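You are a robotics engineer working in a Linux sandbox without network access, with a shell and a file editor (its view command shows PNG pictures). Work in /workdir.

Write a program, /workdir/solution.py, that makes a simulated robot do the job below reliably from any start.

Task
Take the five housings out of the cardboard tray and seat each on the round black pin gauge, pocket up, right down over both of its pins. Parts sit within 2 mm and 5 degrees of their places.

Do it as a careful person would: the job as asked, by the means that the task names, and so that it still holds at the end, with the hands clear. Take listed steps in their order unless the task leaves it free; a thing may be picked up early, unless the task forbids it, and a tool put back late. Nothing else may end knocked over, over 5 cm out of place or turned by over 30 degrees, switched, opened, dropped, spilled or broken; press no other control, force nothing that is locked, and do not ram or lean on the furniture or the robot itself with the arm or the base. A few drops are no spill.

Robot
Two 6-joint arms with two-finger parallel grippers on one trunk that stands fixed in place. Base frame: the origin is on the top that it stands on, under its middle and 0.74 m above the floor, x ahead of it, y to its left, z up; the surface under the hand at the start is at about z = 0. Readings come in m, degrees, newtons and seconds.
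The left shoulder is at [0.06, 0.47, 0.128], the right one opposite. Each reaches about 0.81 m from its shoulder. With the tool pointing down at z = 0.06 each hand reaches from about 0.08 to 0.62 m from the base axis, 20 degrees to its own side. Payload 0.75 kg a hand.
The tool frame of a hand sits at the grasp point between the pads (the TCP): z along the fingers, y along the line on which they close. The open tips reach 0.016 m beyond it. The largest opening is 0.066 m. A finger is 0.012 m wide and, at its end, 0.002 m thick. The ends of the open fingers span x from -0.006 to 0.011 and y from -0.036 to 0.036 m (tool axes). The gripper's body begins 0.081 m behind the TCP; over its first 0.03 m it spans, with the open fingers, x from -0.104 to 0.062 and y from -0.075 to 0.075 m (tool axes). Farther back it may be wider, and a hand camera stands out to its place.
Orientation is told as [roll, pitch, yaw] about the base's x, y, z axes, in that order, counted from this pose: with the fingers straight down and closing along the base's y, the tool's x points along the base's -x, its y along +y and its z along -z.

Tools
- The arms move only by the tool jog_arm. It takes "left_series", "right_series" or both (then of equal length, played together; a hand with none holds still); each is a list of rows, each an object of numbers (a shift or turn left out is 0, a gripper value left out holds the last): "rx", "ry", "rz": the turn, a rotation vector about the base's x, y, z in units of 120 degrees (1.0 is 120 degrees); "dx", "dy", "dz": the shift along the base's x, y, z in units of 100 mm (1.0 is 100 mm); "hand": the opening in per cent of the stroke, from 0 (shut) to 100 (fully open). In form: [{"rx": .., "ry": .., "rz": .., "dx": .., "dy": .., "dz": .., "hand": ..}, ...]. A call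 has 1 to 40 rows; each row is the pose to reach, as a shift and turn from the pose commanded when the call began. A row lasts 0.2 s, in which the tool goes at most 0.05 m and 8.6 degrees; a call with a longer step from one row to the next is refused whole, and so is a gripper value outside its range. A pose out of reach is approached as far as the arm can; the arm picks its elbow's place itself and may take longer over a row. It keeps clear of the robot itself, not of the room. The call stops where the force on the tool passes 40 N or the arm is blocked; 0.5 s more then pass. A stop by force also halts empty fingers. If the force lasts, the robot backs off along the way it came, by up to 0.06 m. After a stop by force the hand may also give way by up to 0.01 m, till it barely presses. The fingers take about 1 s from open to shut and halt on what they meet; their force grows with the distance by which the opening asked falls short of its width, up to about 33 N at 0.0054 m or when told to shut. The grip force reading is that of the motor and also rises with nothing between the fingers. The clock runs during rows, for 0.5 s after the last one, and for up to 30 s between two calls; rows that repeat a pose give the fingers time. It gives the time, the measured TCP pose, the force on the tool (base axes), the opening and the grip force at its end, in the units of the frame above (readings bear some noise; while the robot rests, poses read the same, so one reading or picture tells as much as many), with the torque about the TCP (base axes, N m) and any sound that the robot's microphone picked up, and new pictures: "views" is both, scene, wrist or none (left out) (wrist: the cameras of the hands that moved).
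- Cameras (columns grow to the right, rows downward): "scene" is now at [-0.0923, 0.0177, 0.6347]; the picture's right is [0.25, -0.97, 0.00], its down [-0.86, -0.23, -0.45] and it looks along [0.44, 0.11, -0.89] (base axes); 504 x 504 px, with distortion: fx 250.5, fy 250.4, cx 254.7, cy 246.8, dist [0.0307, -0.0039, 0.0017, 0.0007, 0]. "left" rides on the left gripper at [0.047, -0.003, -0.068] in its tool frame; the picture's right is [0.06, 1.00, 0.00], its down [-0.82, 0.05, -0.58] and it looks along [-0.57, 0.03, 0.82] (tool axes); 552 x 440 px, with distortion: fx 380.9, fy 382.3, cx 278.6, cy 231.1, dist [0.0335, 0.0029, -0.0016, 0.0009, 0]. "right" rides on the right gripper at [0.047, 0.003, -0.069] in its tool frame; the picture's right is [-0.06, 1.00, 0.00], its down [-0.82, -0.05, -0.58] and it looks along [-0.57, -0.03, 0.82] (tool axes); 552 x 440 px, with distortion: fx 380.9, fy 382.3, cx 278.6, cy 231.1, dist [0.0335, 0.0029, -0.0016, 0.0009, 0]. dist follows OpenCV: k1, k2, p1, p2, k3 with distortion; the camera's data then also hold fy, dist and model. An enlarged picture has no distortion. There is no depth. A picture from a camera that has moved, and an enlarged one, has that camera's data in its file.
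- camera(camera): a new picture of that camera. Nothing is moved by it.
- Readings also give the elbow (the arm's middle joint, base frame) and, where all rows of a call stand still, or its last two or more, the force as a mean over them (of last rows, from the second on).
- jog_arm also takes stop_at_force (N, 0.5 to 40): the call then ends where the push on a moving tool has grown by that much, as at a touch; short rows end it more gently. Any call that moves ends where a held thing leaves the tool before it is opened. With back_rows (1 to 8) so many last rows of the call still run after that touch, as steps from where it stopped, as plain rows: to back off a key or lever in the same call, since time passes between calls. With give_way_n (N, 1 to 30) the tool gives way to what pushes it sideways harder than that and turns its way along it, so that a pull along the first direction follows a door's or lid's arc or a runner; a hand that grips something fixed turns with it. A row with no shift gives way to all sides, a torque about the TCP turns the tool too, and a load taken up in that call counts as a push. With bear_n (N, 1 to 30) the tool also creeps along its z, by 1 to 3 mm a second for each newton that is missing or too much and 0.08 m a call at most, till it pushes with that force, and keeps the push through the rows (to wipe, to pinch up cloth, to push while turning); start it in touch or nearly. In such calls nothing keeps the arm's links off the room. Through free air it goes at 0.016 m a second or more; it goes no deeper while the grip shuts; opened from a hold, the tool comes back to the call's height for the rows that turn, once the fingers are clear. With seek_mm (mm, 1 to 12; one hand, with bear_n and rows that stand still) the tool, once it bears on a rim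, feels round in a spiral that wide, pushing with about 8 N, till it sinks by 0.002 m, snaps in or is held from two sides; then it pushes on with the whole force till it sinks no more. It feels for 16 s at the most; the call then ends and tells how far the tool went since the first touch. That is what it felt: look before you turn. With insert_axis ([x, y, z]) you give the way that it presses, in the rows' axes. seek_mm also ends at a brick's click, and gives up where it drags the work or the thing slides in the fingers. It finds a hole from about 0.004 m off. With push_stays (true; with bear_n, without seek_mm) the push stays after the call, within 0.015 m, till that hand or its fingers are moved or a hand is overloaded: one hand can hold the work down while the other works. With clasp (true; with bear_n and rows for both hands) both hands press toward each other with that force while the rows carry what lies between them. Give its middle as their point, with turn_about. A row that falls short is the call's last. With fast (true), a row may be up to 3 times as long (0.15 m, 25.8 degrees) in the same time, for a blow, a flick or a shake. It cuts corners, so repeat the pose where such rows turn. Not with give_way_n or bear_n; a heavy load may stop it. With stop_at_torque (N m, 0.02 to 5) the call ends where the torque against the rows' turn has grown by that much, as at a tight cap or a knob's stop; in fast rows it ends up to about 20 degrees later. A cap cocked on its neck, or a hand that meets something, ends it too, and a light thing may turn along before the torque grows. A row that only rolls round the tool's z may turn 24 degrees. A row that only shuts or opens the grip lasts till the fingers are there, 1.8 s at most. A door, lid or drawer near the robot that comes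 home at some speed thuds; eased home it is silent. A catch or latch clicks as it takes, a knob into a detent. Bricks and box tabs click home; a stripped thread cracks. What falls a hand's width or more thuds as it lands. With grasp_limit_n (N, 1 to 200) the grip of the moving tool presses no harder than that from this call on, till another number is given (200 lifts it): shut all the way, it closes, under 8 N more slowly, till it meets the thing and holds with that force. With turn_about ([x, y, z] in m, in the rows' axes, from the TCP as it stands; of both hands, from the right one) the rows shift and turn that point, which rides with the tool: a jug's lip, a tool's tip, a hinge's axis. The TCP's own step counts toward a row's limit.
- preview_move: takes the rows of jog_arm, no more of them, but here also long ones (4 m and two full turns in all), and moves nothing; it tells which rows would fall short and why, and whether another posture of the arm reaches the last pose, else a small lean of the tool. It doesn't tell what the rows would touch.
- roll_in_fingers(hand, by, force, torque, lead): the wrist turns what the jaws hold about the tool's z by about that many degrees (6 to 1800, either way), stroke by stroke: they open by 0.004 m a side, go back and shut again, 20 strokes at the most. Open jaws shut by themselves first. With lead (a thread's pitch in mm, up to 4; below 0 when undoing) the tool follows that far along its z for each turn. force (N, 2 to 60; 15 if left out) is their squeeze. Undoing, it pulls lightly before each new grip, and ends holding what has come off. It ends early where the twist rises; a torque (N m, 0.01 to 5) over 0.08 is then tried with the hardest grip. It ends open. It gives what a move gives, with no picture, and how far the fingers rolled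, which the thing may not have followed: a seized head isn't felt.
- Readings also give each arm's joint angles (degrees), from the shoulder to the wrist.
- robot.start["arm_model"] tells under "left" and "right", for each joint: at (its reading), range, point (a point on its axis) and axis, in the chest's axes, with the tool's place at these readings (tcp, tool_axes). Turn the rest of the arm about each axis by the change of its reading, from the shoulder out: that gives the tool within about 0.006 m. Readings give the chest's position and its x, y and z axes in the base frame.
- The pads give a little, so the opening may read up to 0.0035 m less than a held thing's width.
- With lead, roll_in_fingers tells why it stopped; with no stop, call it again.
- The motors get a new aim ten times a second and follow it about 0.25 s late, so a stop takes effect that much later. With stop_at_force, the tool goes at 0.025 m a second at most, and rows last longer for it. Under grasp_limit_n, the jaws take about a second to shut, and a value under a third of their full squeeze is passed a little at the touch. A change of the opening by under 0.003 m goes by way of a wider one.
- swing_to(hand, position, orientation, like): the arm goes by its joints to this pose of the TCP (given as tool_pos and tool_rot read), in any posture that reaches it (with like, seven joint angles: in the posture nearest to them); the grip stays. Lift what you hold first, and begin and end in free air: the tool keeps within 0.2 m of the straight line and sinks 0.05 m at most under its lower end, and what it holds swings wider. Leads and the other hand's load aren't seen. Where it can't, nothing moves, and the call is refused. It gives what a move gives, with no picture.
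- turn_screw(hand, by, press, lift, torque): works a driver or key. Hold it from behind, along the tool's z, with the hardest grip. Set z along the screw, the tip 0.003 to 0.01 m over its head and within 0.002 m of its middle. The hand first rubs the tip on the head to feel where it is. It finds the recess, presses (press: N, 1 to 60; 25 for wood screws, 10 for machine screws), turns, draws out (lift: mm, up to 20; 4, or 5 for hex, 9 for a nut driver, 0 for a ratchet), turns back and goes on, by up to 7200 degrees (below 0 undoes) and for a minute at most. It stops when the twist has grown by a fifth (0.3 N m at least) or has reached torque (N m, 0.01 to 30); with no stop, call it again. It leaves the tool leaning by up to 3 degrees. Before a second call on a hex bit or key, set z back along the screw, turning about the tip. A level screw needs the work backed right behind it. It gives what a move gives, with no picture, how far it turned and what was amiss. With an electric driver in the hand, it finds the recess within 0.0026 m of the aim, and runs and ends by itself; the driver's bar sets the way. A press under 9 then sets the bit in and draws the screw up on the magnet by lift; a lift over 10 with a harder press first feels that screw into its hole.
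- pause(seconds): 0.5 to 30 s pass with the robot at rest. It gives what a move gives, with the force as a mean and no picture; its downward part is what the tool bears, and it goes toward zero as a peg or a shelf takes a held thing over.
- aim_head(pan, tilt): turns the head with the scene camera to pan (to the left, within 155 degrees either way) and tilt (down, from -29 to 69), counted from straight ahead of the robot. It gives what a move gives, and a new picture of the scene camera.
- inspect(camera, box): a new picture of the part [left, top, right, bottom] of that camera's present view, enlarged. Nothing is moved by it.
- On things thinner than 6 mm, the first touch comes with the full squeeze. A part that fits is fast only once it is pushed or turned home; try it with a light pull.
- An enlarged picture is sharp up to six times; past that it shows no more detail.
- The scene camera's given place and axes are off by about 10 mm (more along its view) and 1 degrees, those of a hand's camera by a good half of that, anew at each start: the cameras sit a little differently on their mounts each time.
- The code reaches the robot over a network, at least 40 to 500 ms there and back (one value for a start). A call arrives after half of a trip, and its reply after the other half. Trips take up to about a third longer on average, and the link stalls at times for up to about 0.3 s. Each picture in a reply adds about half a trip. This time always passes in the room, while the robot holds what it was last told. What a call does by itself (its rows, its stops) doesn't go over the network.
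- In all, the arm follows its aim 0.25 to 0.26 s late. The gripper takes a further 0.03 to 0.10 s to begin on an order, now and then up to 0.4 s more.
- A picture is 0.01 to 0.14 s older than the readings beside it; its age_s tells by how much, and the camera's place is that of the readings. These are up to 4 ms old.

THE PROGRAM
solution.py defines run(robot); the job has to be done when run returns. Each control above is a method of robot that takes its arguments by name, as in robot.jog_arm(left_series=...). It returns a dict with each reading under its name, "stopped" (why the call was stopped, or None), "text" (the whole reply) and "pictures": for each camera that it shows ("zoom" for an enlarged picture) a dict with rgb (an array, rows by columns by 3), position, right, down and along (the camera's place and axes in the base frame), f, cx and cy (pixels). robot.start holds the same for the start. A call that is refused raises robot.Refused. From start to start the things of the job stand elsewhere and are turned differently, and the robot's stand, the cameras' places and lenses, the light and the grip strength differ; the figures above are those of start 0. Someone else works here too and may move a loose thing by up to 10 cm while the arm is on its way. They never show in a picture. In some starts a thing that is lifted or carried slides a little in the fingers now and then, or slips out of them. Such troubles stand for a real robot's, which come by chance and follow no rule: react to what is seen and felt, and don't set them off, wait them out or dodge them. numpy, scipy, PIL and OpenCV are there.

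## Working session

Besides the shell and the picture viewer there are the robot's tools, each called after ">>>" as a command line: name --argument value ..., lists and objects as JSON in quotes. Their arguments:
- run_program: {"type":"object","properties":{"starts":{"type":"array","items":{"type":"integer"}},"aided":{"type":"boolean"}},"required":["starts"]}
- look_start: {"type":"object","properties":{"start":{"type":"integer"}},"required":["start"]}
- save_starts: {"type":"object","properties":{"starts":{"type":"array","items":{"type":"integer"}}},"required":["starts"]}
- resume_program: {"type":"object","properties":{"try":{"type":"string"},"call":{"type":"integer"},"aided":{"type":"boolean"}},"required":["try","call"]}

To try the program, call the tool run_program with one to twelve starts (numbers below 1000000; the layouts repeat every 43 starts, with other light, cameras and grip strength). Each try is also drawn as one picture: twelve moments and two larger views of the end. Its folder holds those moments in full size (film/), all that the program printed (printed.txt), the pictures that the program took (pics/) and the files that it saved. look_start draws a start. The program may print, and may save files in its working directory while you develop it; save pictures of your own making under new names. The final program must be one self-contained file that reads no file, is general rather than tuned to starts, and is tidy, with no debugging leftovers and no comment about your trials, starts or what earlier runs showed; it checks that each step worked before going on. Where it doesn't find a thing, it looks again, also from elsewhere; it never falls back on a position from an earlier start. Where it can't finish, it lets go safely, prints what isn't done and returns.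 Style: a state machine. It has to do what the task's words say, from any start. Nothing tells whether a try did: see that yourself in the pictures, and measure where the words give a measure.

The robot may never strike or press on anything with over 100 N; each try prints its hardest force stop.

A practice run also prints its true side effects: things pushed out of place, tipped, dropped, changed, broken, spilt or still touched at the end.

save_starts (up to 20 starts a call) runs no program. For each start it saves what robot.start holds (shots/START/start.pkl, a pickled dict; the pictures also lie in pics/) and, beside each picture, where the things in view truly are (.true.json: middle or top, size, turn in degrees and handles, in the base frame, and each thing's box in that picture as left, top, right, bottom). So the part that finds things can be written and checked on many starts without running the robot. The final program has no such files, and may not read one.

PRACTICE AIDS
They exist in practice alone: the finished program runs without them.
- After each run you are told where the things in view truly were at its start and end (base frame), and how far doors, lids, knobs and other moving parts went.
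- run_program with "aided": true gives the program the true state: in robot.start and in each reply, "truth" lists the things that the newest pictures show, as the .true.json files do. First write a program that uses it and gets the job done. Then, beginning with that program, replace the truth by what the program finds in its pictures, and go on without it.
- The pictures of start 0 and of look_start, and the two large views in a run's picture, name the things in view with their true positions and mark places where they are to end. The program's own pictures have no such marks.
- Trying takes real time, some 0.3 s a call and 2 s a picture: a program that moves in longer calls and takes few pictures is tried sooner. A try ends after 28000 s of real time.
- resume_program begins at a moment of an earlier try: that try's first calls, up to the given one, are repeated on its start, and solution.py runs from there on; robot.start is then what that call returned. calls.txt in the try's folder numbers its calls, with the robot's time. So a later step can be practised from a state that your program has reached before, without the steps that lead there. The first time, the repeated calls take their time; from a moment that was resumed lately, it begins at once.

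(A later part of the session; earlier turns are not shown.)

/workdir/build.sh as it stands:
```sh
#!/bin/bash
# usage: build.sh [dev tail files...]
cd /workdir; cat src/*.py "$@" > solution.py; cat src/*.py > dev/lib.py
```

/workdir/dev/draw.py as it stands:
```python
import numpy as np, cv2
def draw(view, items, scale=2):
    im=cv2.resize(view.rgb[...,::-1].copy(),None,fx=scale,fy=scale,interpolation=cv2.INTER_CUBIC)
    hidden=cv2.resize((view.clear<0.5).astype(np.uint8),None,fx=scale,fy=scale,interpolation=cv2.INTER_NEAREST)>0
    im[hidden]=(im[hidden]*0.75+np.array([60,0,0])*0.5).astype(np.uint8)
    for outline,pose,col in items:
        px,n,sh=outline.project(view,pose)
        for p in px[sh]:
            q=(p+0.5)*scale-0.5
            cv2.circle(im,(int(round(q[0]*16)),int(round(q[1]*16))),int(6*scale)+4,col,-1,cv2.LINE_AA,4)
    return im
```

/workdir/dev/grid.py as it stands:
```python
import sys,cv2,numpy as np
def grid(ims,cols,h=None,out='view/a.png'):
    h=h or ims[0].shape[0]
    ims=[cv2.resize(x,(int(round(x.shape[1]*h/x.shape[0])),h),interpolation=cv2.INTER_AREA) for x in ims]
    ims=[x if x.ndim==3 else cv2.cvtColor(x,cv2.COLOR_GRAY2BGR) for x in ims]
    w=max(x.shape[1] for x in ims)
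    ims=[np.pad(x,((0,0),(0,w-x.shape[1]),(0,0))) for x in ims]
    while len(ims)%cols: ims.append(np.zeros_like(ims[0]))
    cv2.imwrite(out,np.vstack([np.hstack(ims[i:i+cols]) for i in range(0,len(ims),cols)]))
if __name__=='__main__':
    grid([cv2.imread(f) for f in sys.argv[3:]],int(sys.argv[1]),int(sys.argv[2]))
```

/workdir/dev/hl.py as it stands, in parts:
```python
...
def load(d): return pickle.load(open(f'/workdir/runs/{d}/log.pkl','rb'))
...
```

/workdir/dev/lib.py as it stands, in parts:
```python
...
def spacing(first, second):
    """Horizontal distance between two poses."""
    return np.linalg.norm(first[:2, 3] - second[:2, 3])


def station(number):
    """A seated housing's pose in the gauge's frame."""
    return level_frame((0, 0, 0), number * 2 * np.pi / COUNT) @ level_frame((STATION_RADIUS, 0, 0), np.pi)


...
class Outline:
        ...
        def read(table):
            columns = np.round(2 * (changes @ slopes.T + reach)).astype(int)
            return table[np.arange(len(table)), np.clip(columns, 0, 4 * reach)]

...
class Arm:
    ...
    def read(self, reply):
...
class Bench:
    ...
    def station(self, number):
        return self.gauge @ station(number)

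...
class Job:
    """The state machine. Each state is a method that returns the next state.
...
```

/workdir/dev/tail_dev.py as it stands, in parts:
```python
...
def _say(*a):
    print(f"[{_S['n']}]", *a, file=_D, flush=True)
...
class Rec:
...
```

```bash
cd /workdir && cat dev/tail_dev.py && cat dev/hl.py && cat dev/st.py && ls runs | tail -15 && ls runs/017_start53
```

```text
import pickle, time, os, traceback
_D = open('diag.txt', 'w'); _S = {'n': 0, 'view': None, 'img': None, 'k': 0, 'truth': None, 'tt': -1}
os.makedirs('ov', exist_ok=True)
def _say(*a):
    print(f"[{_S['n']}]", *a, file=_D, flush=True)
def _f(p): return f"({p[0,3]*1e3:.1f},{p[1,3]*1e3:.1f},{p[2,3]*1e3:.1f} y{yaw_of(p)/DEG:.1f} t{tilt_of(p)/DEG:.1f})"
def _d(a, b): return str((difference(a, b) * [1e3, 1e3, 1e3, 1/DEG, 1/DEG, 1/DEG]).round(1).tolist()).replace(' ', '')
def _truth():
    return ' '.join(f"{x['name'].split()[-1][:4]}({x['centre'][0]*1e3:.0f},{x['centre'][1]*1e3:.0f},{x['centre'][2]*1e3:.0f} y{x.get('yaw')} t{x.get('tilt')})" for x in _S['truth'] or [] if 'hous' in x['name'] or 'tray' in x['name'])
class Rec:
    def __init__(s, robot): s._r = robot; s.start = robot.start; s.Refused = robot.Refused; s.log = []
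    def __getattr__(s, name):
        def call(**k):
            _S['n'] += 1
            r = getattr(s._r, name)(**k)
            light = dict(r)
            if light.get('pictures'):
                light['pictures'] = {c: dict(p, rgb=cv2.imencode('.png', p['rgb'])[1]) for c, p in r['pictures'].items()}
            s.log.append((name, k, light)); _S['last'] = r
            if 'left_contact_force' in r: _S['r'] = r
            if r.get('truth'): _S['truth'] = r['truth']
            if r.get('stopped'): _say('STOPPED', r['stopped'])
            return r
        return call
def _draw(outline, pose, col):
    v = _S['view']
    if outline is HOUSING and place(inverse(pose), v.eye)[2] < 0.55 * np.linalg.norm(place(inverse(pose), v.eye)): outline = housing_shown(v, pose)
    if _S['img'] is None:
        _S['img'] = v.rgb[..., ::-1].copy()
    px, n, sh = outline.project(v, pose)
    for p in px[sh]: cv2.circle(_S['img'], (int(p[0]*16), int(p[1]*16)), 12, col, -1, cv2.LINE_AA, 4)
    cv2.imwrite(f"ov/{_S['k']:04d}.jpg", _S['img'])
_views = []
_look = Arm.look
def look(self):
    v = _look(self); _S.update(view=v, img=None, k=_S['n'])
    j = _S['job']; b = j.bench
    _views.append(dict(n=_S['n'], side=self.side, pose=v.pose.copy(), grip=self.pose, opening=self.opening, held=None if j.held is None else j.held.copy(), gauge=b.gauge, tray=b.tray, placed=dict(b.placed), loose=[p.copy() for p in b.loose], housing=j.move.housing.copy() if j.move else None, state=_S.get('state')))
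    cv2.imwrite(f"ov/{_S['k']:04d}.jpg", v.rgb[..., ::-1]); return v
Arm.look = look
_correct = Arm.correct
def correct(self, seen, actual):
    g = actual is _S['job'].bench.gauge; o = GAUGE if g else HOUSING; v = _S['view']
    _draw(o, seen, (0, 255, 0))
    q = max(_S.pop('gq')) if g else _S['seen'].quality if toppled(seen) else HOUSING.quality(v, seen, 0.17)
    d = _d(seen, actual); _correct(self, seen, actual)
    j = _S['job']; extra = ''
    if g and j.held is not None and j.move: extra = 'held-goal ' + _d(self.pose @ j.held, j.move.goal)
    elif not g and j.move: extra = 'grip-goal ' + _d(self.pose, j.move.housing @ j.move.grasp.grip)
    _say('   ', 'gauge' if g else 'housing', f'q{q:.2f}', 'off', d, extra, 'F', str(_S['r'][self.side + '_contact_force']).replace(' ', ''))
Arm.correct = correct
_mh = measure_housing
def measure_housing(view, pose, slack):
    r = _mh(view, pose, slack); _S['seen'] = r
    if _S.get('state') == 'survey' and slack is AT_REST: _say('    station', f'q{r.quality:.2f}', _d(r.pose, pose))
    elif slack is AFTER_A_SLIDE or slack is WHEN_TOPPLED or (r.quality < GOOD_FIT and slack[5] < 3): _say('    weak/wide', f'q{r.quality:.2f}', _d(r.pose, pose))
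    return r
_mg = measure_gauge
def measure_gauge(view, pose, stations, slack):
    r = _mg(view, pose, stations, slack); _S.setdefault('gq', []).append(r.quality)
    if slack is OFF_COURSE: _say('    gauge-wide', np.round(_S['gq'], 2).tolist())
    return r
_fh = find_housings
def find_housings(view, *a, **k):
    r = _fh(view, *a, **k)
    if view is _S['view']:
        for s in r: _draw(HOUSING, s.pose, (255, 255, 0))
        _say('    found', [f'{_f(s.pose)} q{s.quality:.2f}' for s in r])
    return r
_ft = find_toppled
def find_toppled(view, spot, floor):
    _S['quiet'] = 1; r = _ft(view, spot, floor); _S['quiet'] = 0
    _say('    toppled?', spot.round(3), _f(r.pose), f'q{r.quality:.2f}', 'n', r.pose[:3, 2].round(2), 'x', r.pose[:3, 0].round(2))
    if view is _S['view']: _draw(HOUSING, r.pose, (255, 0, 255))
    return r
_enter = Job.enter
def enter(self, pose):
    _say('    enter', _f(pose), _d(pose, min((self.bench.station(k) for k in range(5)), key=lambda s: spacing(s, pose))))
    return _enter(self, pose)
Job.enter = enter
def _wrap(name):
    f = getattr(Job, name)
    def g(self, *a, **k):
        _say(name, f"t={_S['r']['t']:.0f}" if 'r' in _S else ''); _S['state'] = name
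        try: r = f(self, *a, **k)
        except BaseException as e:
            _say('TROUBLE', name, repr(e), '| truth', _truth())
            if not isinstance(e, Trouble): traceback.print_exc(file=_D); _D.flush()
            raise
        if name == 'survey': _say('   loose', *[_f(p) for p in self.bench.loose], 'placed', list(self.bench.placed))
        if name == 'choose' and self.move:
            m = self.move; _say('   move', m.arm.side, _f(m.housing), 'pinch' if m.grasp.pinch else 'diam', round(m.grasp.angle/DEG), round(m.grasp.lean/DEG), f'merit {m.grasp.merit(self.bench, m.arm, m.housing, m.housing)*1e3:.1f}', '->', _f(m.goal), m.station)
        return r
    g.__name__ = name
    setattr(Job, name, g)
for _n in [n for n in Job.__dict__ if n in 'prepare locate_gauge meet_gauge survey seek choose approach confirm take carry set_down line_up lower release recover sweep check finish put_aside turn_over'.split()]: _wrap(_n)
_ov = Head.overview
def overview(self):
    r = _ov(self)
    if _S['truth']: _say('   truth', _truth())
    return r
Head.overview = overview
_sh = Job.sight_held
def sight_held(self):
    old = self.held; arm = self.move.arm
    keep = {}
    global hide_housing
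    hh = hide_housing
    def spy(view, pose):
        keep['q'] = housing_shown(view, pose).support(view, pose) if abs(self.move.grasp.lean) > 0.3 else HOUSING.quality(view, pose); _draw(HOUSING, pose, (0, 0, 255)); hh(view, pose)
    hide_housing = spy
    try: v = _sh(self)
    finally: hide_housing = hh
    c = np.abs(difference(self.held, old) * [1e3, 1e3, 1e3, 1/DEG, 1/DEG, 1/DEG]).max()
    _say('    held', f"q{keep['q']:.2f}", ('CHANGE ' + _d(self.held, old)) if c > 1 else '', 'vs plan', _d(self.held, inverse(self.move.grasp.grip)), 'w', arm.opening, 'z', round((arm.pose @ self.held)[2, 3]*1e3, 1))
    return v
Job.sight_held = sight_held
def run(robot):
    rec = Rec(robot); job = Job(rec); _S['job'] = job; t = time.process_time()
    try: job.run()
    finally:
        _say('END cpu', round(time.process_time() - t), 'patience', job.patience, 'placed', len(job.bench.placed), 't', _S['r']['t'])
        pickle.dump((robot.start, rec.log), open('log.pkl', 'wb')); pickle.dump(_views, open('views.pkl', 'wb'))
# helpers for logged hand views
import sys,pickle; sys.path.insert(0,'/workdir/dev')
from lib import *
from draw import draw
from grid import grid as montage
def pic(p): return p if p['rgb'].ndim==3 else dict(p,rgb=cv2.imdecode(p['rgb'],1))
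def load(d): return pickle.load(open(f'/workdir/runs/{d}/log.pkl','rb'))
def handview(log,n):
    name,k,r=log[n-1]; side=k['camera']; p=pic(r['pictures'][side])
    return View(p,camera_pose(p)),r,side
# summary of a batch: python3 dev/st.py 016
import sys,glob,re,numpy as np
tot={}
for d in sorted(glob.glob(f'/workdir/runs/{sys.argv[1]}_*/diag.txt')):
    L=open(d).read().splitlines(); c=lambda s: sum(bool(re.search(s,l)) for l in L)
    gq=[float(m.group(1)) for l in L for m in [re.search(r'gauge q([\d.]+)',l)] if m]
    hq=[float(m.group(1)) for l in L for m in [re.search(r'(?:housing|held) q([\d.]+)',l)] if m]
    sq=[float(m.group(1)) for l in L for m in [re.search(r'station q([-\d.]+)',l)] if m]
    print(d.split('/')[-2],'moves',c(r'\] +move'),'take',c(r'\] take'),'lineup',c(r'\] line_up'),'check',c(r'\] check'),'sweep',c(r'\] sweep'),'aside',c(r'\] put_aside'),'trouble',c('TROUBLE'),'slides',c('weak/wide'),'minq g',min(gq,default=0),'h',min(hq,default=0),'st',min(sq,default=0),L[-1].split('] ')[-1])
016_start79
016_start81
016_start84
017_start51
017_start53
017_start56
017_start58
017_start59
017_start61
017_start62
017_start63
017_start64
017_start65
017_start66
017_start67
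calls.txt
diag.txt
film
film.png
log.pkl
ov
pics
printed.txt
solution.py
views.pkl
```

```bash
cd /workdir && sed -n '195,222p' runs/017_start53/calls.txt | cut -c1-200; cat dev/t5.py; cat dev/t8.py; cat dev/pl.py
```

```text
195 368.8 s jog_arm
196 374.6 s jog_arm
197 374.7 s camera
198 376.5 s jog_arm
199 379.5 s jog_arm
200 379.6 s camera
201 382.5 s jog_arm
202 382.6 s camera
203 385.2 s jog_arm
204 387.0 s jog_arm
205 387.1 s camera
206 388.9 s jog_arm
207 389.0 s camera
208 393.1 s jog_arm
209 393.2 s camera
210 396.2 s jog_arm
211 398.3 s jog_arm
212 400.1 s jog_arm
213 401.0 s swing_to
214 403.2 s jog_arm
215 409.2 s jog_arm
216 409.4 s camera
217 409.6 s inspect
218 410.4 s inspect
219 410.9 s inspect
220 411.4 s inspect
221 412.9 s inspect
222 413.9 s inspect
from hl import *
from top import crop
import time
S=pickle.load(open('edge.pkl','rb'))
def one(i):
    d,n,kind,view,v,c=S[i]
    b=Bench([]); b.tray=v['tray']; b.hide_walls(view)
    for p in v['loose']: 
        if abs(p[2,3]-0.003)<0.001 and tilt_of(p)<1e-3 and np.linalg.norm(p[:3,3]-c)>0.04: hide_housing(view,measure_housing(view,p,leeway(0.015,0.005,3,5)).pose)
    t=time.time(); P=find_busy_places(view,c[:2]-0.1,c[:2]+0.1)
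    k=int(np.argmin([np.linalg.norm(p-c) for p in P])) if P else -1
    spot=P[k] if P and np.linalg.norm(P[k]-c)<0.04 else c
    r=find_toppled(view,spot,0.003)
    print(i,d[-2:],n,kind,f'cand {k}/{len(P)} off{((spot-place(r.pose,MIDDLE))*1e3).round()[:2]}{"" if spot is not c else " NONE"} q{r.quality:.2f} n{r.pose[:3,2]} x{r.pose[:3,0]} {time.time()-t:.1f}s',flush=True)
    return crop(view,draw(view,[(housing_shown(view,r.pose),r.pose,(0,255,0))],3),place(r.pose,MIDDLE),3)
if __name__=='__main__':
    import multiprocessing as mp
    cv2.setNumThreads(1)
    with mp.Pool(2) as P: ims=P.map(one,range(len(S)),1)
    montage(ims,8,200,'/workdir/view/a.png')
from pl import *
import multiprocessing as mp
def one(seed):
    rng=np.random.default_rng(seed); k=int(rng.integers(43)); b,arms,seater,leaf=setup(k)
    h0=b.loose.pop(int(rng.integers(len(b.loose))))
    for _ in range(int(rng.integers(4))): b.loose.pop(int(rng.integers(len(b.loose))))
    kind=['edge','edge','upside'][seed%3]
    for _ in range(1000):
        u=rng.uniform(0,1); c=h0[:3,3]*(1-u*0.6)+b.gauge[:3,3]*u*0.6+np.r_[rng.normal(0,0.03,2),0]
        R=level_frame((*c[:2],0),rng.uniform(0,7))@(frame(turn=(0,np.pi/2,0))@level_frame((0,0,0),rng.choice([-1,1])*57.4*DEG) if kind=='edge' else frame(turn=(0,np.pi,0)))@frame(-MIDDLE)
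        h=raised(R,b.floor_at(c)-lowest(R))
        pts=place(h,np.vstack([BODY_HULL,EAR_HULL]))
        if not b.on_gauge(c) and b.clearance(pts,c).min()>0: break
    gap=b.clearance(pts,c).min()
    b.loose.append(h); txt=f'{seed} L{k} {kind} {c[:2]} gap{gap*1e3:.0f}:'; t=time.time()
    for step in range(5):
        m=None
        for a in sorted(arms,key=lambda a:np.linalg.norm(a.chain.shoulder-h[:3,3])): m=m or plan_relay(b,a,seater,h)
        if not m: txt+=' STUCK'; break
        g=m.grasp; txt+=f" {m.arm.side[0]} a{g.angle/DEG:.0f} l{g.lean/DEG:.0f} slant{tilt_of(h@g.grip@POINTING_DOWN)/DEG:.0f} m{g.merit(b,m.arm,h,h)*1e3:.1f} ->t{tilt_of(m.goal)/DEG:.0f} u{unrest(m.goal)*1e3:.0f};"
        if tilt_of(m.goal)<65*DEG: break
        b.forget(h); m.goal=moved(m.goal,turn=np.cross((0,0,1),m.goal[:3,2])/np.sin(tilt_of(m.goal))*((90 if tilt_of(m.goal)<108*DEG else 180)*DEG-tilt_of(m.goal))); m.goal=raised(m.goal,b.floor_at(m.goal[:3,3])-lowest(m.goal)); h=min((m.goal@frame(MIDDLE)@level_frame((0,0,0),y*DEG)@frame(-MIDDLE) for y in sorted(range(-90,90),key=abs)),key=lambda p:round(unrest(p),4)); h=raised(h,lowest(m.goal)-lowest(h)); b.loose.append(h)
    return txt+f' {time.time()-t:.0f}s'
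if __name__=='__main__':
    for k in range(43): setup(k)
    with mp.Pool(2) as P:
        for t in P.imap(one,range(int(sys.argv[1]),int(sys.argv[2]))): print(t,flush=True)
from hl import *
import json,glob,time
np.set_printoptions(precision=3,suppress=True,linewidth=200)
G=pickle.load(open('/workdir/dev/gauges.pkl','rb')) if glob.glob('/workdir/dev/gauges.pkl') else {}
class Fake:
    def __init__(s,st): s.start=st
def setup(k):
    st=pickle.load(open(f'/workdir/shots/{k}/start.pkl','rb')); p=st['pictures']['scene']
    T=json.load(open(f'/workdir/shots/{k}/pics/000_scene.true.json'))['things']
    arms=[Arm(Fake(st),s) for s in('left','right')]
    b=Bench([a.chain.shoulder for a in arms])
    if k not in G:
        v=View(p,camera_pose(p)); G[k]=find_discs(v,TABLE_LOW,TABLE_HIGH)[0]; pickle.dump(G,open('/workdir/dev/gauges.pkl','wb'))
    b.gauge=level_frame(G[k],0.3*k)
    t=[x for x in T if 'tray' in x['name']][0]; b.tray=level_frame((*t['centre'][:2],0),t['yaw']*DEG)
    b.loose=[level_frame((*x['centre'][:2],x['foot_top_z'][0]),x['yaw']*DEG)@frame((-0.0078,0,0)) for x in T if 'hous' in x['name']]
    xs,ys=(np.arange(a,c,b.MAP_STEP) for a,c in zip(TABLE_LOW,TABLE_HIGH)); pts=grid(xs,ys,[0]).reshape(len(xs),len(ys),3)
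    wall=-1 if k==1 else 1
    foreign=pts[...,1]*wall>0.54
    lf=[x for x in T if 'leaf' in x['name']]; leaf=None
    if lf:
        leaf=level_frame((*lf[0]['centre'][:2],0),lf[0]['yaw']*DEG); foreign|=box_distance(place(inverse(leaf),pts),np.array([0.21,0.0965]))<0
    b.clutter=(ndimage.distance_transform_edt(~foreign)-ndimage.distance_transform_edt(foreign))*b.MAP_STEP
    for a in arms: a.chain.limit=0.575 if a.chain.shoulder[1]*wall>0 else 0.73
    seater=min(arms,key=lambda a:np.linalg.norm(a.chain.shoulder-b.gauge[:3,3]))
    return b,arms,seater,leaf
if __name__=='__main__':
  for k in map(int,sys.argv[1:]):
    b,arms,seater,leaf=setup(k); txt=f'{k}: g{b.gauge[:2,3]} '
    while b.loose:
        options=[(h,plan_seating(b,seater,h)) for h in b.loose]; options.sort(key=lambda o:(not o[1],spacing(o[0],b.gauge)))
        for h,m in options:
            for a in sorted(arms,key=lambda a:np.linalg.norm(a.chain.shoulder-h[:3,3])): m=m or plan_relay(b,a,seater,h)
            if m: break
        if not m: txt+=f' STUCK {[h[:2,3] for h in b.loose]}'; break
        me=m.grasp.merit(b,m.arm,h,h); b.forget(h)
        if m.station is None: b.loose.append(m.goal); txt+=f" {m.arm.side[0]}{'p' if m.grasp.pinch else 'd'}{round(m.grasp.lean/DEG) or ''}({me*1e3:.0f},e{m.arm.chain.elbow_room(h@m.grasp.grip@frame((0.012,0,-0.1)))*1e3:.0f})"
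        else: b.placed[m.station]=m.goal; txt+=' S'
    print(txt,flush=True)
```

```bash
cd /workdir && cat > dev/tail_resume.py <<'EOF'

RES = {'53': ('017_start53', 210), '65': ('017_start65', 280)}
def run(robot):
    name, call = RES[WHICH]
    start = pickle.load(open(f'/workdir/runs/{name}/log.pkl', 'rb'))[0]
    last = [v for v in pickle.load(open(f'/workdir/runs/{name}/views.pkl', 'rb')) if v['n'] <= call][-1]
    rec = Rec(robot); rec.start = start
    job = Job(rec); _S['job'] = job; t = time.process_time()
    now = rec.pause(seconds=0.5)
    for arm in job.arms: arm.read(now)
    lg = job.locate_gauge
    def locate_gauge():
        r = lg(); b = job.bench
        for p in last['placed'].values():
            k = min(range(5), key=lambda k: spacing(b.station(k), p)); b.placed[k] = b.station(k)
        job.accounted = 5; job.left_at = now[last['side'] + '_tool_pos'] * np.ones(3)
        b.loose = last['loose']
        return r
    job.locate_gauge = locate_gauge
    try: job.run()
    finally:
        _say('END cpu', round(time.process_time() - t), 'patience', job.patience, 'placed', len(job.bench.placed), 't', _S['r']['t'])
        pickle.dump((start, rec.log), open('log.pkl', 'wb')); pickle.dump(_views, open('views.pkl', 'wb'))
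EOF
echo 'WHICH = "53"' > dev/which.py; ./build.sh dev/tail_dev.py dev/tail_resume.py dev/which.py; grep -n "^\[20[0-9]\]\|^\[21[0-9]\]" runs/017_start53/diag.txt | cut -c1-220;  grep -n "^\[27[0-9]\]\|^\[28[0-9]\]" runs/017_start65/diag.txt | cut -c1-220
```

```text
138:[200]     housing q0.90 off [-0.6,0.1,-0.4,0.1,-0.8,-0.1] grip-goal [1.7,0.7,59.1,0.0,0.8,0.1] F [-2.6,4.1,-3.3]
139:[202]     housing q0.89 off [-0.4,0.2,0.0,-0.2,-0.8,-0.2] grip-goal [0.4,-0.4,22.1,0.3,0.7,0.2] F [-2.3,6.0,-2.7]
140:[205]     housing q0.86 off [0.3,0.4,0.0,0.0,-0.0,0.0] grip-goal [-0.1,-0.5,0.5,-0.1,0.0,0.2] F [-2.3,3.2,-1.3]
141:[207]     held q0.85 CHANGE [0.5,-1.1,-0.2,0.1,0.1,-0.2] vs plan [-0.8,-0.1,0.5,-0.0,-0.2,-0.1] w 0.0499 z 3.2
142:[207] carry t=389
143:[209]     held q0.86  vs plan [-0.8,-0.1,0.6,-0.1,-0.2,-0.0] w 0.0497 z 73.8
144:[210] STOPPED stopped in row 10 (left hand): the held thing left the tool; the commanded pose is now the measured one
145:[210] TROUBLE carry Trouble('the left arm stopped: stopped in row 10 (left hand): the held thing left the tool; the commanded pose is now the measured one') | truth 
146:[210] recover t=396
147:[213] survey t=401
148:[217]     station q0.88 [1.0,-0.3,-1.3,0.1,-0.2,0.0]
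149:[217]     station q0.87 [0.5,-0.2,-0.8,0.0,-0.4,-0.1]
198:[273]     housing q0.88 off [-0.7,-0.3,-0.0,0.2,-1.0,-0.2] grip-goal [0.5,0.9,20.5,-0.2,1.2,0.2] F [2.3,7.6,0.2]
199:[275]     housing q0.87 off [0.0,0.2,-0.3,0.2,0.0,-0.1] grip-goal [0.5,0.3,0.7,-0.0,0.0,0.3] F [1.3,4.8,1.5]
200:[277]     held q0.86  vs plan [0.1,0.1,0.5,0.2,0.0,0.2] w 0.0498 z 3.0
201:[277] carry t=597
202:[279]     held q0.87  vs plan [-0.0,-0.0,0.6,-0.2,-0.0,0.0] w 0.0498 z 66.0
203:[280] STOPPED stopped in row 15 (right hand): the held thing left the tool; the commanded pose is now the measured one
204:[280] TROUBLE carry Trouble('the right arm stopped: stopped in row 15 (right hand): the held thing left the tool; the commanded pose is now the measured one') | truth 
205:[280] recover t=606
206:[283] survey t=612
207:[287]     station q0.85 [0.3,0.7,0.0,0.2,-0.0,0.0]
208:[287]     station q0.83 [0.7,0.5,-0.2,0.2,-0.5,0.1]
```

```bash
cd /workdir && sed -n '279,290p' runs/017_start65/calls.txt; python3 - <<'EOF'
s=open('/workdir/dev/tail_resume.py').read()
s=s.replace("start = pickle.load(open(f'/workdir/runs/{name}/log.pkl', 'rb'))[0]","start, oldlog = pickle.load(open(f'/workdir/runs/{name}/log.pkl', 'rb'))")
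s=s.replace("now[last['side'] + '_tool_pos']","oldlog[call - 1][2][last['side'] + '_tool_pos']")
open('/workdir/dev/tail_resume.py','w').write(s)
EOF
./build.sh dev/tail_dev.py dev/tail_resume.py dev/which.py
```

```text
279 601.9 s camera
280 606.0 s jog_arm
281 609.0 s jog_arm
282 611.0 s jog_arm
283 611.9 s swing_to
284 614.3 s jog_arm
285 620.2 s jog_arm
286 620.5 s camera
287 620.9 s inspect
288 621.8 s inspect
289 623.3 s inspect
290 624.9 s inspect
```

>>> resume_program --try "017_start53" --call 215

```text
start 53: the program ran to its end; ended at 1013 s after 304 calls; force stops 0; side effects: none; picture: runs/018_start53/film.png
truly, at the start (base frame, m): deburred housing middle [0.188, 0.251, 0.012], turned -10.0 degrees; deburred housing middle [0.318, 0.221, 0.012], turned 165.0 degrees; deburred housing middle [0.244, 0.144, 0.012], turned 84.0 degrees; deburred housing middle [0.327, 0.071, 0.012], turned 144.0 degrees; deburred housing middle [0.259, -0.039, 0.012], turned -3.0 degrees; gauging leaflet middle [0.584, -0.06, 0.133], turned -83.0 degrees; tagged cardboard tray middle [0.282, 0.138, 0.026], turned 14.0 degrees
truly, at the end (base frame, m): deburred housing middle [0.39, -0.235, 0.027], turned 180.0 degrees; deburred housing middle [0.348, -0.178, 0.027], turned -108.0 degrees; deburred housing middle [0.281, -0.2, 0.027], turned -35.0 degrees; deburred housing middle [0.348, -0.292, 0.027], turned 108.0 degrees; deburred housing middle [0.281, -0.272, 0.032], turned 26.0 degrees; tagged cardboard tray middle [0.282, 0.138, 0.026], turned 14.0 degrees
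lower: the hand camera does not show the gauge
take: the fingers do not get down around the housing
All housings are seated.
```

```bash
cd /workdir && cat runs/018_start53/diag.txt | cut -c1-230
```

```text
[1] prepare t=409
[7] locate_gauge t=415
[10] meet_gauge t=417
[13]     gauge q0.77 off [2.4,3.1,1.1,-1.3,-0.8,-2.2]  F [0.0,0.6,-1.6]
[13] survey t=423
[16]     station q0.51 [2.0,-1.5,1.2,3.1,-6.8,8.5]
[16]     station q0.87 [0.5,0.1,-0.6,0.0,-0.4,-0.1]
[19]    loose (177.7,240.0,3.0 y-9.6 t0.0) (218.2,90.3,3.0 y61.2 t0.0) (323.0,208.1,3.0 y165.1 t0.0) placed [3, 4]
[19] choose t=427
[19]    move left (218.2,90.3,3.0 y61.2 t0.0) diam -45 0 merit 9.0 -> (130.0,-20.0,0.0 y0.0 t0.0) None
[19] approach t=427
[22]     found ['(222.5,97.8,2.5 y60.3 t1.2) q0.83']
[22]     housing q0.83 off [4.2,7.6,-0.5,0.4,-1.2,-0.9] grip-goal [-12.0,-10.0,100.6,-0.2,1.2,0.8] F [-0.1,0.2,-0.8]
[24] choose t=445
[24]    move left (218.2,90.3,3.0 y61.2 t0.0) diam -45 0 merit 9.0 -> (130.0,-20.0,0.0 y0.0 t0.0) None
[24] approach t=445
[26]     found ['(218.6,89.9,3.4 y60.9 t0.9) q0.83']
[26]     housing q0.83 off [0.3,-0.4,0.4,-0.8,-0.5,-0.3] grip-goal [-11.1,-4.4,98.8,0.8,0.5,0.3] F [0.1,-0.9,0.7]
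[26] take t=454
[29]     housing q0.87 off [0.2,-0.0,-0.2,-0.1,-0.3,-0.3] grip-goal [0.7,-0.2,61.0,0.2,0.3,0.1] F [1.2,-2.1,0.5]
[31]     housing q0.86 off [0.2,0.1,-0.4,0.5,-0.1,0.2] grip-goal [0.1,0.4,22.4,-0.4,0.1,0.0] F [0.9,-3.4,0.8]
[34]     housing q0.86 off [0.3,0.0,-0.1,0.2,0.2,0.3] grip-goal [-0.5,0.1,-0.8,-0.4,-0.2,-0.1] F [-0.4,0.1,-1.7]
[36]     held q0.76  vs plan [-0.5,-0.1,-0.8,-0.2,-0.1,0.1] w 0.0497 z 3.2
[36] carry t=469
[38]     held q0.88  vs plan [-0.5,-0.1,-0.8,-0.3,0.0,0.1] w 0.0497 z 72.9
[40]     held q0.82  vs plan [-0.5,-0.0,-0.8,-0.2,-0.1,0.2] w 0.0497 z 74.3
[40] set_down t=477
[45] survey t=487
[49]     station q0.52 [2.0,-1.6,1.2,3.1,-6.9,8.6]
[49]     station q0.87 [0.6,0.1,-0.8,0.0,-0.4,-0.1]
[52]    loose (177.8,240.0,3.0 y-9.7 t0.0) (323.0,208.1,3.0 y165.1 t0.0) (132.1,-23.1,0.0 y0.3 t0.0) placed [3, 4]
[52] choose t=498
[52]    move right (132.1,-23.1,0.0 y0.3 t0.0) diam 0 0 merit 11.2 -> (276.3,-203.3,17.5 y-35.4 t0.0) 2
[52] approach t=498
[54]     found ['(130.9,-21.9,-0.8 y0.3 t1.1) q0.87']
[54]     housing q0.87 off [-1.2,1.2,-0.8,1.0,0.2,0.0] grip-goal [-10.3,-0.6,98.6,-1.5,-0.2,-0.2] F [-0.9,-3.6,-2.3]
[54] take t=509
[57]     housing q0.87 off [-0.5,0.8,-0.5,-0.6,-0.1,0.1] grip-goal [0.0,-1.9,58.3,0.5,0.0,0.0] F [-1.5,-2.3,-2.3]
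[62]     housing q0.86 off [-0.2,0.2,-0.2,-0.4,-0.1,-0.1] grip-goal [-0.5,-0.5,20.2,0.1,0.4,0.1] F [-0.3,-7.3,-2.1]
[64]     housing q0.85 off [0.2,-0.0,-0.2,0.1,-0.2,0.1] grip-goal [0.6,0.2,-0.1,-0.2,0.3,-0.2] F [-1.1,-8.4,-1.5]
[66]     held q0.84  vs plan [0.9,-0.0,-0.0,-0.0,-0.2,-0.1] w 0.0499 z 0.2
[66] carry t=528
[68]     held q0.77  vs plan [0.7,-0.1,0.2,-0.4,-0.4,-0.1] w 0.0499 z 70.1
[70]     held q0.82  vs plan [0.8,-0.1,0.1,0.2,-0.4,-0.1] w 0.0499 z 74.8
[70]     gauge q0.81 off [0.1,0.4,-0.6,-0.1,-0.3,0.3] held-goal [-0.5,2.3,58.3,-0.3,0.8,-0.1] F [2.8,3.9,-1.9]
[70] line_up t=537
[72]     held q0.86  vs plan [0.8,-0.0,0.0,0.3,-0.4,0.0] w 0.0499 z 45.3
[72]     gauge q0.70 off [0.2,-0.2,-0.1,0.1,-0.0,-0.1] held-goal [0.4,0.5,27.9,-0.1,-0.1,-0.0] F [-1.3,-1.6,-2.7]
[77]     held q0.87  vs plan [0.8,-0.1,0.1,0.2,-0.4,0.0] w 0.0499 z 33.9
[77]     gauge-wide [0.61, 0.61]
[77]     gauge q0.61 off [0.2,-0.1,-0.1,-0.0,0.1,0.1] held-goal [-0.6,0.1,16.4,-0.2,0.2,0.2] F [-4.7,-4.2,-3.7]
[77] lower t=549
[79]     held q0.84  vs plan [0.8,-0.0,0.1,0.2,-0.4,0.0] w 0.0499 z 27.9
[79]     gauge-wide [0.6, 0.6]
[79]     gauge q0.60 off [-0.2,0.1,0.4,0.2,-0.1,0.0] held-goal [0.9,0.9,10.1,0.1,-0.1,0.2] F [2.2,2.2,-1.1]
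[81]     held q0.83  vs plan [0.8,-0.1,0.1,0.2,-0.4,0.0] w 0.0499 z 26.7
[81]     gauge-wide [0.6, 0.6]
[81]     gauge q0.60 off [0.1,0.2,-0.1,0.0,0.0,-0.0] held-goal [0.8,0.9,9.3,0.1,-0.1,-0.0] F [-3.6,-5.4,0.8]
[83]     held q0.84  vs plan [0.8,-0.0,0.1,0.2,-0.4,0.1] w 0.0499 z 17.8
[83]     gauge-wide [0.49, 0.49]
[83] TROUBLE lower Trouble('the hand camera does not show the gauge') | truth 
[83] recover t=562
[83] put_aside t=562
[85] set_down t=575
[90] survey t=585
[94]     station q0.52 [2.0,-1.6,1.2,3.1,-6.9,8.5]
[94]     station q0.87 [0.5,0.1,-0.7,0.0,-0.4,-0.1]
[97]    loose (177.8,240.0,3.0 y-9.6 t0.0) (323.0,208.1,3.0 y165.1 t0.0) (160.9,-159.0,0.0 y75.3 t0.0) placed [3, 4]
[97] choose t=594
[97]    move right (160.9,-159.0,0.0 y75.3 t0.0) diam 0 0 merit 12.0 -> (276.3,-203.3,17.5 y-35.4 t0.0) 2
[97] approach t=594
[100]     found ['(159.4,-160.1,-0.1 y75.2 t1.5) q0.89']
[100]     housing q0.89 off [-1.5,-1.1,-0.1,-0.5,1.4,-0.2] grip-goal [-3.7,-10.9,100.8,0.5,-1.3,0.1] F [1.5,-0.7,-1.8]
[100] take t=605
[103]     housing q0.89 off [-0.9,0.0,-0.5,0.2,-0.7,0.1] grip-goal [2.0,0.0,61.0,-0.2,0.7,-0.1] F [1.3,3.1,0.7]
[106]     housing q0.90 off [0.0,0.5,-0.2,0.3,-0.2,-0.0] grip-goal [-0.4,-0.9,22.7,-0.7,0.5,-0.1] F [0.7,1.8,1.3]
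[109]     housing q0.87 off [-0.2,0.4,-0.0,0.2,0.1,0.1] grip-goal [0.4,-0.4,1.4,-0.3,-0.1,-0.0] F [0.6,1.3,0.1]
[111]     held q0.87  vs plan [-0.3,0.0,1.3,0.0,-0.2,-0.2] w 0.0499 z 0.1
[111] carry t=621
[113]     held q0.78  vs plan [-0.3,-0.0,1.4,-0.1,-0.2,-0.3] w 0.0499 z 74.6
[115]     held q0.85  vs plan [-0.2,-0.0,1.3,0.2,-0.2,-0.2] w 0.0499 z 75.0
[115]     gauge q0.82 off [-0.3,-0.4,0.3,-0.2,0.1,-0.1] held-goal [1.0,-0.3,57.4,-0.1,0.1,-0.1] F [-2.7,-2.6,-3.7]
[115] line_up t=632
[117]     held q0.89  vs plan [-0.2,-0.0,1.3,0.2,-0.2,-0.1] w 0.0499 z 45.7
[117]     gauge q0.68 off [0.2,0.1,-0.2,0.1,-0.1,-0.0] held-goal [-0.2,-0.3,28.5,-0.0,0.1,-0.3] F [3.8,2.2,0.6]
[122]     held q0.88  vs plan [-0.3,-0.0,1.3,0.2,-0.3,-0.1] w 0.0499 z 33.2
[122]     gauge-wide [0.6, 0.61]
[122]     gauge q0.61 off [0.0,-0.1,-0.1,0.1,0.1,-0.0] held-goal [-0.0,0.4,15.6,0.1,-0.3,0.1] F [0.8,0.9,-1.2]
[122] lower t=644
[124]     held q0.85  vs plan [-0.2,-0.0,1.3,0.2,-0.2,-0.1] w 0.0499 z 26.7
[124]     gauge-wide [0.58, 0.58]
[124]     gauge q0.58 off [0.1,-0.0,0.1,0.1,-0.1,0.1] held-goal [-0.2,-0.4,9.2,-0.6,0.3,-0.1] F [1.0,1.2,-1.6]
[126]     held q0.87  vs plan [-0.1,0.0,1.2,0.2,-0.1,-0.0] w 0.0499 z 21.9
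[126]     gauge-wide [0.55, 0.55]
[126]     gauge q0.56 off [0.1,-0.1,-0.2,0.1,-0.1,0.0] held-goal [-0.1,0.2,4.6,0.2,-0.2,-0.2] F [-1.7,-1.6,-2.9]
[128]     held q0.86  vs plan [-0.2,-0.0,1.3,0.2,-0.2,-0.1] w 0.0499 z 17.7
[128]     gauge-wide [0.5, 0.5]
[128]     gauge q0.50 off [0.0,0.0,0.1,0.3,-0.0,0.1] held-goal [0.3,0.2,0.0,-0.5,0.0,0.2] F [0.6,-2.5,1.8]
[128] release t=656
[131] check t=664
[132]     gauge q0.67 off [-0.2,-0.3,0.1,-0.5,0.1,-0.2]  F [0.4,-0.7,-1.0]
[132]     enter (276.0,-203.4,17.6 y-34.9 t0.4) [-0.3,-0.1,0.1,-0.4,0.3,0.5]
[132] survey t=664
[136]     station q0.52 [2.1,-1.7,1.0,3.1,-6.9,8.6]
[136]     station q0.87 [0.6,0.1,-0.8,0.0,-0.4,-0.1]
[136]     station q0.86 [0.2,-0.4,-0.8,-0.2,0.2,0.7]
[138]    loose (177.8,240.0,3.0 y-9.7 t0.0) (323.0,208.1,3.0 y165.1 t0.0) placed [3, 4, 2]
[138] choose t=672
[138]    move left (323.0,208.1,3.0 y165.1 t0.0) diam 210 0 merit 11.4 -> (300.0,0.0,3.0 y60.0 t0.0) None
[138] approach t=672
[141]     found ['(325.8,206.5,3.6 y165.1 t0.4) q0.89']
[141]     housing q0.89 off [2.8,-1.6,0.6,-0.3,0.3,0.0] grip-goal [-16.4,-1.2,100.9,-0.0,-0.4,0.2] F [-5.0,5.3,-3.7]
[141] take t=684
[144]     housing q0.92 off [-0.2,0.3,-0.1,0.3,-0.4,-0.2] grip-goal [-0.4,-0.5,59.5,-0.2,0.4,-0.1] F [1.4,-0.1,-1.7]
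[147]     housing q0.88 off [0.5,0.1,-0.1,-0.2,-0.2,0.2] grip-goal [-0.7,-0.6,22.5,0.4,0.2,-0.3] F [-1.4,1.7,-2.7]
[149]     housing q0.86 off [-0.1,0.3,0.0,0.1,0.1,-0.0] grip-goal [-0.0,-0.4,0.7,0.0,0.1,0.2] F [-3.1,3.0,-2.8]
[151]     held q0.87  vs plan [0.4,0.2,0.8,0.2,-0.0,0.2] w 0.0497 z 3.2
[151] carry t=698
[153]     held q0.84  vs plan [0.4,0.2,0.8,0.1,-0.1,0.3] w 0.0497 z 76.8
[155]     held q0.80  vs plan [0.2,0.3,0.9,0.4,0.7,-0.0] w 0.0497 z 71.8
[155] set_down t=709
[160] survey t=719
[164]     station q0.49 [2.1,-1.6,1.1,3.1,-6.9,8.6]
[164]     station q0.87 [0.6,0.1,-0.8,0.0,-0.4,-0.1]
[164]     station q0.85 [0.2,-0.4,-0.9,-0.1,0.1,0.7]
[167]    loose (177.8,240.0,3.0 y-9.8 t0.0) (304.4,1.3,3.0 y60.0 t0.0) placed [3, 4, 2]
[167] choose t=729
[167]    move right (304.4,1.3,3.0 y60.0 t0.0) diam 0 0 merit 11.0 -> (399.1,-241.8,17.5 y-179.4 t0.0) 0
[167] approach t=729
[170]     found ['(303.8,1.9,2.2 y60.2 t0.6) q0.87']
[170]     housing q0.87 off [-0.6,0.6,-0.8,0.1,0.5,0.3] grip-goal [-7.5,-10.4,101.6,-0.4,-0.4,-0.1] F [-7.9,-17.0,-4.6]
[170] take t=741
[174]     housing q0.88 off [-0.2,0.2,0.0,-0.4,-0.2,0.0] grip-goal [0.8,0.2,60.5,0.4,0.2,0.1] F [-3.0,-7.3,-1.0]
[177]     housing q0.89 off [0.4,-0.1,-0.2,0.1,-0.1,-0.1] grip-goal [-0.7,-0.3,21.9,-0.5,0.6,0.1] F [-4.7,-6.8,-0.5]
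[182]     housing q0.87 off [-0.0,0.0,0.1,0.4,0.3,0.1] grip-goal [-0.1,-0.2,-3.7,-0.6,-0.1,0.1] F [-0.7,1.4,-1.9]
[185] TROUBLE take Trouble('the fingers do not get down around the housing') | truth 
[185] recover t=767
[185] survey t=767
[189]     station q0.51 [2.1,-1.6,1.0,3.1,-6.9,8.6]
[189]     station q0.87 [0.5,0.1,-0.7,0.0,-0.4,-0.1]
[189]     station q0.86 [0.1,-0.4,-0.7,-0.1,0.1,0.7]
[192]    loose (177.8,240.0,3.0 y-9.7 t0.0) (304.4,1.3,3.0 y59.9 t0.0) placed [3, 4, 2]
[192] choose t=777
[192]    move right (304.4,1.3,3.0 y59.9 t0.0) diam 10 0 merit 11.0 -> (351.7,-177.9,17.5 y-107.4 t0.0) 1
[192] approach t=777
[195]     found ['(304.5,0.7,3.0 y59.9 t0.3) q0.88']
[195]     housing q0.88 off [0.1,-0.7,-0.0,-0.2,0.2,0.0] grip-goal [-5.6,-9.8,101.9,0.1,-0.3,-0.3] F [1.7,5.7,2.5]
[195] take t=789
[198]     housing q0.89 off [-0.0,0.1,-0.1,-0.1,-0.6,-0.1] grip-goal [1.4,-0.0,61.7,0.2,0.5,0.3] F [4.8,10.2,3.1]
[203]     housing q0.89 off [0.2,-0.1,0.0,0.0,0.1,-0.0] grip-goal [-0.1,0.7,22.3,0.2,0.1,-0.1] F [0.1,0.3,-1.6]
[206]     housing q0.86 off [-0.1,0.2,-0.1,0.3,0.2,0.1] grip-goal [-0.1,0.5,-0.6,-0.1,-0.2,0.1] F [1.6,5.1,1.0]
[208]     held q0.85  vs plan [0.3,-0.1,-0.7,-0.4,-0.0,0.1] w 0.0498 z 3.1
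[208] carry t=809
[210]     held q0.85  vs plan [0.3,-0.1,-0.7,-0.2,-0.0,0.3] w 0.0498 z 68.7
[212]     held q0.86  vs plan [0.4,-0.1,-0.8,0.1,-0.0,0.4] w 0.0498 z 76.4
[212]     gauge-wide [0.58, 0.58]
[212]     gauge q0.58 off [-0.2,0.3,0.4,-0.1,0.9,-0.1] held-goal [-1.8,1.0,58.9,0.6,-0.8,0.1] F [1.6,1.2,-1.4]
[212] line_up t=822
[214]     held q0.89  vs plan [0.5,-0.2,-1.0,-0.1,0.1,0.2] w 0.0498 z 47.6
[214]     gauge-wide [0.61, 0.61]
[214]     gauge q0.61 off [-0.0,0.1,-0.2,0.0,-0.2,0.0] held-goal [0.1,-0.0,30.2,0.5,-0.1,-0.2] F [-0.6,0.0,-0.4]
[219]     held q0.85  vs plan [0.4,-0.1,-0.8,0.1,-0.1,0.4] w 0.0498 z 33.0
[219]     gauge-wide [0.52, 0.52]
[219]     gauge q0.52 off [-0.0,-0.1,-0.1,-0.1,-0.2,0.0] held-goal [0.4,-0.2,15.6,-0.3,0.4,-0.1] F [-1.7,-1.7,-3.3]
[219] lower t=838
[221]     held q0.84  vs plan [0.4,-0.1,-0.9,0.1,0.0,0.3] w 0.0498 z 27.5
[221]     gauge-wide [0.54, 0.54]
[221]     gauge q0.54 off [0.0,0.1,-0.1,0.1,-0.2,-0.1] held-goal [-0.3,0.2,9.9,0.4,0.1,-0.2] F [3.7,3.3,-0.9]
[223]     held q0.85  vs plan [0.5,-0.1,-0.9,0.0,0.0,0.3] w 0.0498 z 26.1
[223]     gauge-wide [0.52, 0.52]
[223]     gauge q0.52 off [0.2,-0.0,0.0,0.0,-0.1,0.2] held-goal [0.4,0.2,8.5,0.4,-0.0,-0.1] F [-2.5,-3.1,0.1]
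[225]     held q0.84  vs plan [0.7,-0.2,-1.2,0.2,0.3,0.2] w 0.0498 z 18.1
[225]     gauge-wide [0.59, 0.58]
[225]     gauge q0.59 off [-0.2,0.1,-0.0,-0.0,-0.2,0.1] held-goal [-0.2,-0.3,0.6,0.2,0.8,-0.1] F [1.7,2.2,-0.6]
[225] release t=852
[228] check t=859
[229]     gauge-wide [0.6, 0.6]
[229]     gauge q0.60 off [-0.2,-0.1,0.3,-0.0,0.6,-0.1]  F [-1.4,-2.5,-3.2]
[229]     enter (351.2,-178.1,17.5 y-107.2 t1.0) [-0.5,-0.2,0.0,-0.1,1.0,0.2]
[229] survey t=859
[233]     station q0.50 [2.1,-1.6,1.1,3.1,-6.9,8.6]
[233]     station q0.87 [0.7,0.0,-0.9,-0.0,-0.4,-0.1]
[233]     station q0.86 [0.3,-0.5,-1.0,-0.1,0.1,0.7]
[233]     station q0.88 [0.1,-0.4,-0.6,-0.5,-0.1,-0.2]
[235]    loose (177.8,240.0,3.0 y-9.7 t0.0) placed [3, 4, 2, 1]
[235] choose t=872
[235]    move left (177.8,240.0,3.0 y-9.7 t0.0) diam 15 15 merit 9.0 -> (300.0,0.0,3.0 y60.0 t0.0) None
[235] approach t=872
[238]     found ['(177.2,242.6,4.1 y-9.7 t2.6) q0.88']
[238]     housing q0.88 off [-0.6,2.6,1.1,1.1,-2.3,-0.0] grip-goal [19.4,-0.8,98.7,-1.4,1.9,0.3] F [1.5,-1.6,-0.4]
[238] take t=882
[241]     housing q0.90 off [2.0,1.9,-1.3,0.6,0.1,0.2] grip-goal [14.5,0.0,60.5,-0.6,-0.3,-0.2] F [2.0,-2.1,-0.6]
[244]     housing q0.87 off [1.7,1.6,-0.3,0.1,1.9,0.7] grip-goal [3.2,-1.0,22.0,-0.5,-2.2,-0.5] F [3.3,-5.5,-2.1]
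[248]     housing q0.86 off [0.3,0.4,0.0,-0.1,0.1,0.4] grip-goal [-0.2,-0.6,-0.0,0.3,-0.6,-0.4] F [-0.7,1.3,-4.3]
[250]     held q0.85  vs plan [-0.2,0.0,0.3,1.0,0.2,0.6] w 0.0501 z 3.1
[250] carry t=902
[252]     held q0.83  vs plan [-0.7,-0.0,0.6,1.2,0.5,0.7] w 0.0501 z 76.8
[254]     held q0.89  vs plan [-0.3,-0.1,0.1,1.8,0.9,1.1] w 0.0501 z 72.9
[254] set_down t=912
[259] survey t=921
[263]     station q0.51 [2.2,-1.7,0.9,3.1,-7.0,8.6]
[263]     station q0.87 [0.5,0.2,-0.6,0.0,-0.4,-0.1]
[263]     station q0.86 [0.2,-0.5,-1.0,-0.1,0.1,0.7]
[263]     station q0.88 [-0.0,-0.4,-0.5,-0.5,-0.1,-0.3]
[264]    loose (305.1,1.7,3.0 y61.4 t0.0) placed [3, 4, 2, 1]
[264] choose t=932
[264]    move right (305.1,1.7,3.0 y61.4 t0.0) diam -10 0 merit 10.9 -> (399.1,-241.8,17.5 y-179.4 t0.0) 0
[264] approach t=932
[267]     found ['(304.3,2.9,2.3 y61.8 t0.6) q0.86']
[267]     housing q0.86 off [-0.8,1.1,-0.7,0.6,0.2,0.3] grip-goal [-8.0,-9.3,100.8,-0.8,-0.2,-0.2] F [-0.1,-0.2,0.7]
[267] take t=943
[270]     housing q0.88 off [-0.1,0.4,-0.0,-0.4,-0.2,-0.0] grip-goal [-0.1,-1.5,59.0,0.1,0.3,-0.3] F [1.8,4.2,1.6]
[273]     housing q0.89 off [0.0,0.0,0.1,0.1,-0.2,-0.1] grip-goal [-0.5,-0.3,22.9,-0.2,0.3,0.1] F [-6.0,-13.3,-2.8]
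[275]     housing q0.87 off [0.2,0.1,-0.3,0.2,0.0,-0.1] grip-goal [0.1,0.6,-0.5,-0.2,0.1,0.1] F [3.8,9.6,2.1]
[277]     held q0.85  vs plan [0.4,0.1,-0.7,-0.1,-0.1,0.1] w 0.0499 z 3.0
[277] carry t=957
[279]     held q0.85  vs plan [0.4,0.1,-0.6,0.0,-0.2,0.2] w 0.0499 z 62.9
[281]     held q0.87  vs plan [0.6,0.2,-0.9,-0.2,-0.1,0.7] w 0.0499 z 74.3
[281]     gauge q0.66 off [0.1,-0.4,0.0,0.3,0.2,0.0] held-goal [0.1,2.3,57.0,-0.6,-0.5,-0.4] F [6.5,5.0,-0.3]
[281] line_up t=970
[283]     held q0.92  vs plan [0.5,0.1,-0.7,0.0,-0.2,0.3] w 0.0499 z 46.5
[283]     gauge q0.69 off [0.4,-0.4,0.4,-0.1,-0.2,-0.0] held-goal [-0.8,0.4,28.4,0.4,0.2,0.7] F [-0.5,0.2,0.0]
[288]     held q0.90  vs plan [0.7,0.2,-1.1,-0.2,0.1,0.2] w 0.0499 z 35.1
[288]     gauge q0.70 off [0.2,0.2,0.1,0.2,0.0,-0.1] held-goal [1.3,0.4,17.5,-0.2,-0.9,0.0] F [2.4,1.3,-0.2]
[290]     held q0.91  vs plan [0.5,0.1,-0.8,-0.0,-0.1,0.2] w 0.0499 z 33.3
[290]     gauge q0.69 off [0.1,-0.1,-0.3,-0.0,-0.0,-0.0] held-goal [-0.3,0.3,16.1,-0.1,-0.2,0.0] F [3.4,3.0,1.1]
[290] lower t=985
[292]     held q0.92  vs plan [0.5,0.1,-0.7,-0.0,-0.3,0.1] w 0.0499 z 27.3
[292]     gauge q0.69 off [-0.1,-0.0,0.2,-0.0,0.0,0.0] held-goal [1.0,-0.1,9.7,-0.5,-0.1,0.0] F [2.7,1.9,-1.1]
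[294]     held q0.91  vs plan [0.5,0.2,-0.8,-0.1,-0.3,0.1] w 0.0499 z 24.3
[294]     gauge q0.69 off [-0.2,0.1,-0.2,0.1,-0.1,-0.0] held-goal [0.3,0.3,7.0,-0.8,0.3,-0.1] F [-2.3,-2.1,-0.4]
[296]     held q0.89  vs plan [0.4,0.2,-0.8,-0.0,-0.8,0.2] w 0.0499 z 17.3
[296]     gauge q0.72 off [0.1,0.1,-0.0,0.1,-0.0,-0.0] held-goal [-0.2,0.0,-0.2,-0.3,0.3,-0.2] F [1.3,1.0,2.3]
[296] release t=994
[299] check t=1001
[300]     gauge q0.67 off [-0.8,-0.1,-0.1,-0.3,0.3,0.2]  F [2.2,0.9,0.3]
[300]     enter (399.7,-242.1,18.0 y-179.6 t0.7) [0.6,-0.3,0.5,-0.6,0.4,-0.2]
[300] survey t=1001
[304]     station q0.51 [2.1,-1.7,1.0,3.0,-6.9,8.5]
[304]     station q0.87 [0.6,0.1,-0.7,0.0,-0.4,-0.1]
[304]     station q0.86 [0.3,-0.5,-1.0,-0.2,0.1,0.7]
[304]     station q0.88 [0.1,-0.4,-0.7,-0.4,-0.2,-0.2]
[304]     station q0.86 [0.8,-0.6,-1.3,-0.1,0.0,-0.4]
[304]    loose placed [3, 4, 2, 1, 0]
[304] finish t=1012
[304] END cpu 105 patience 49 placed 5 t 1012.4
```

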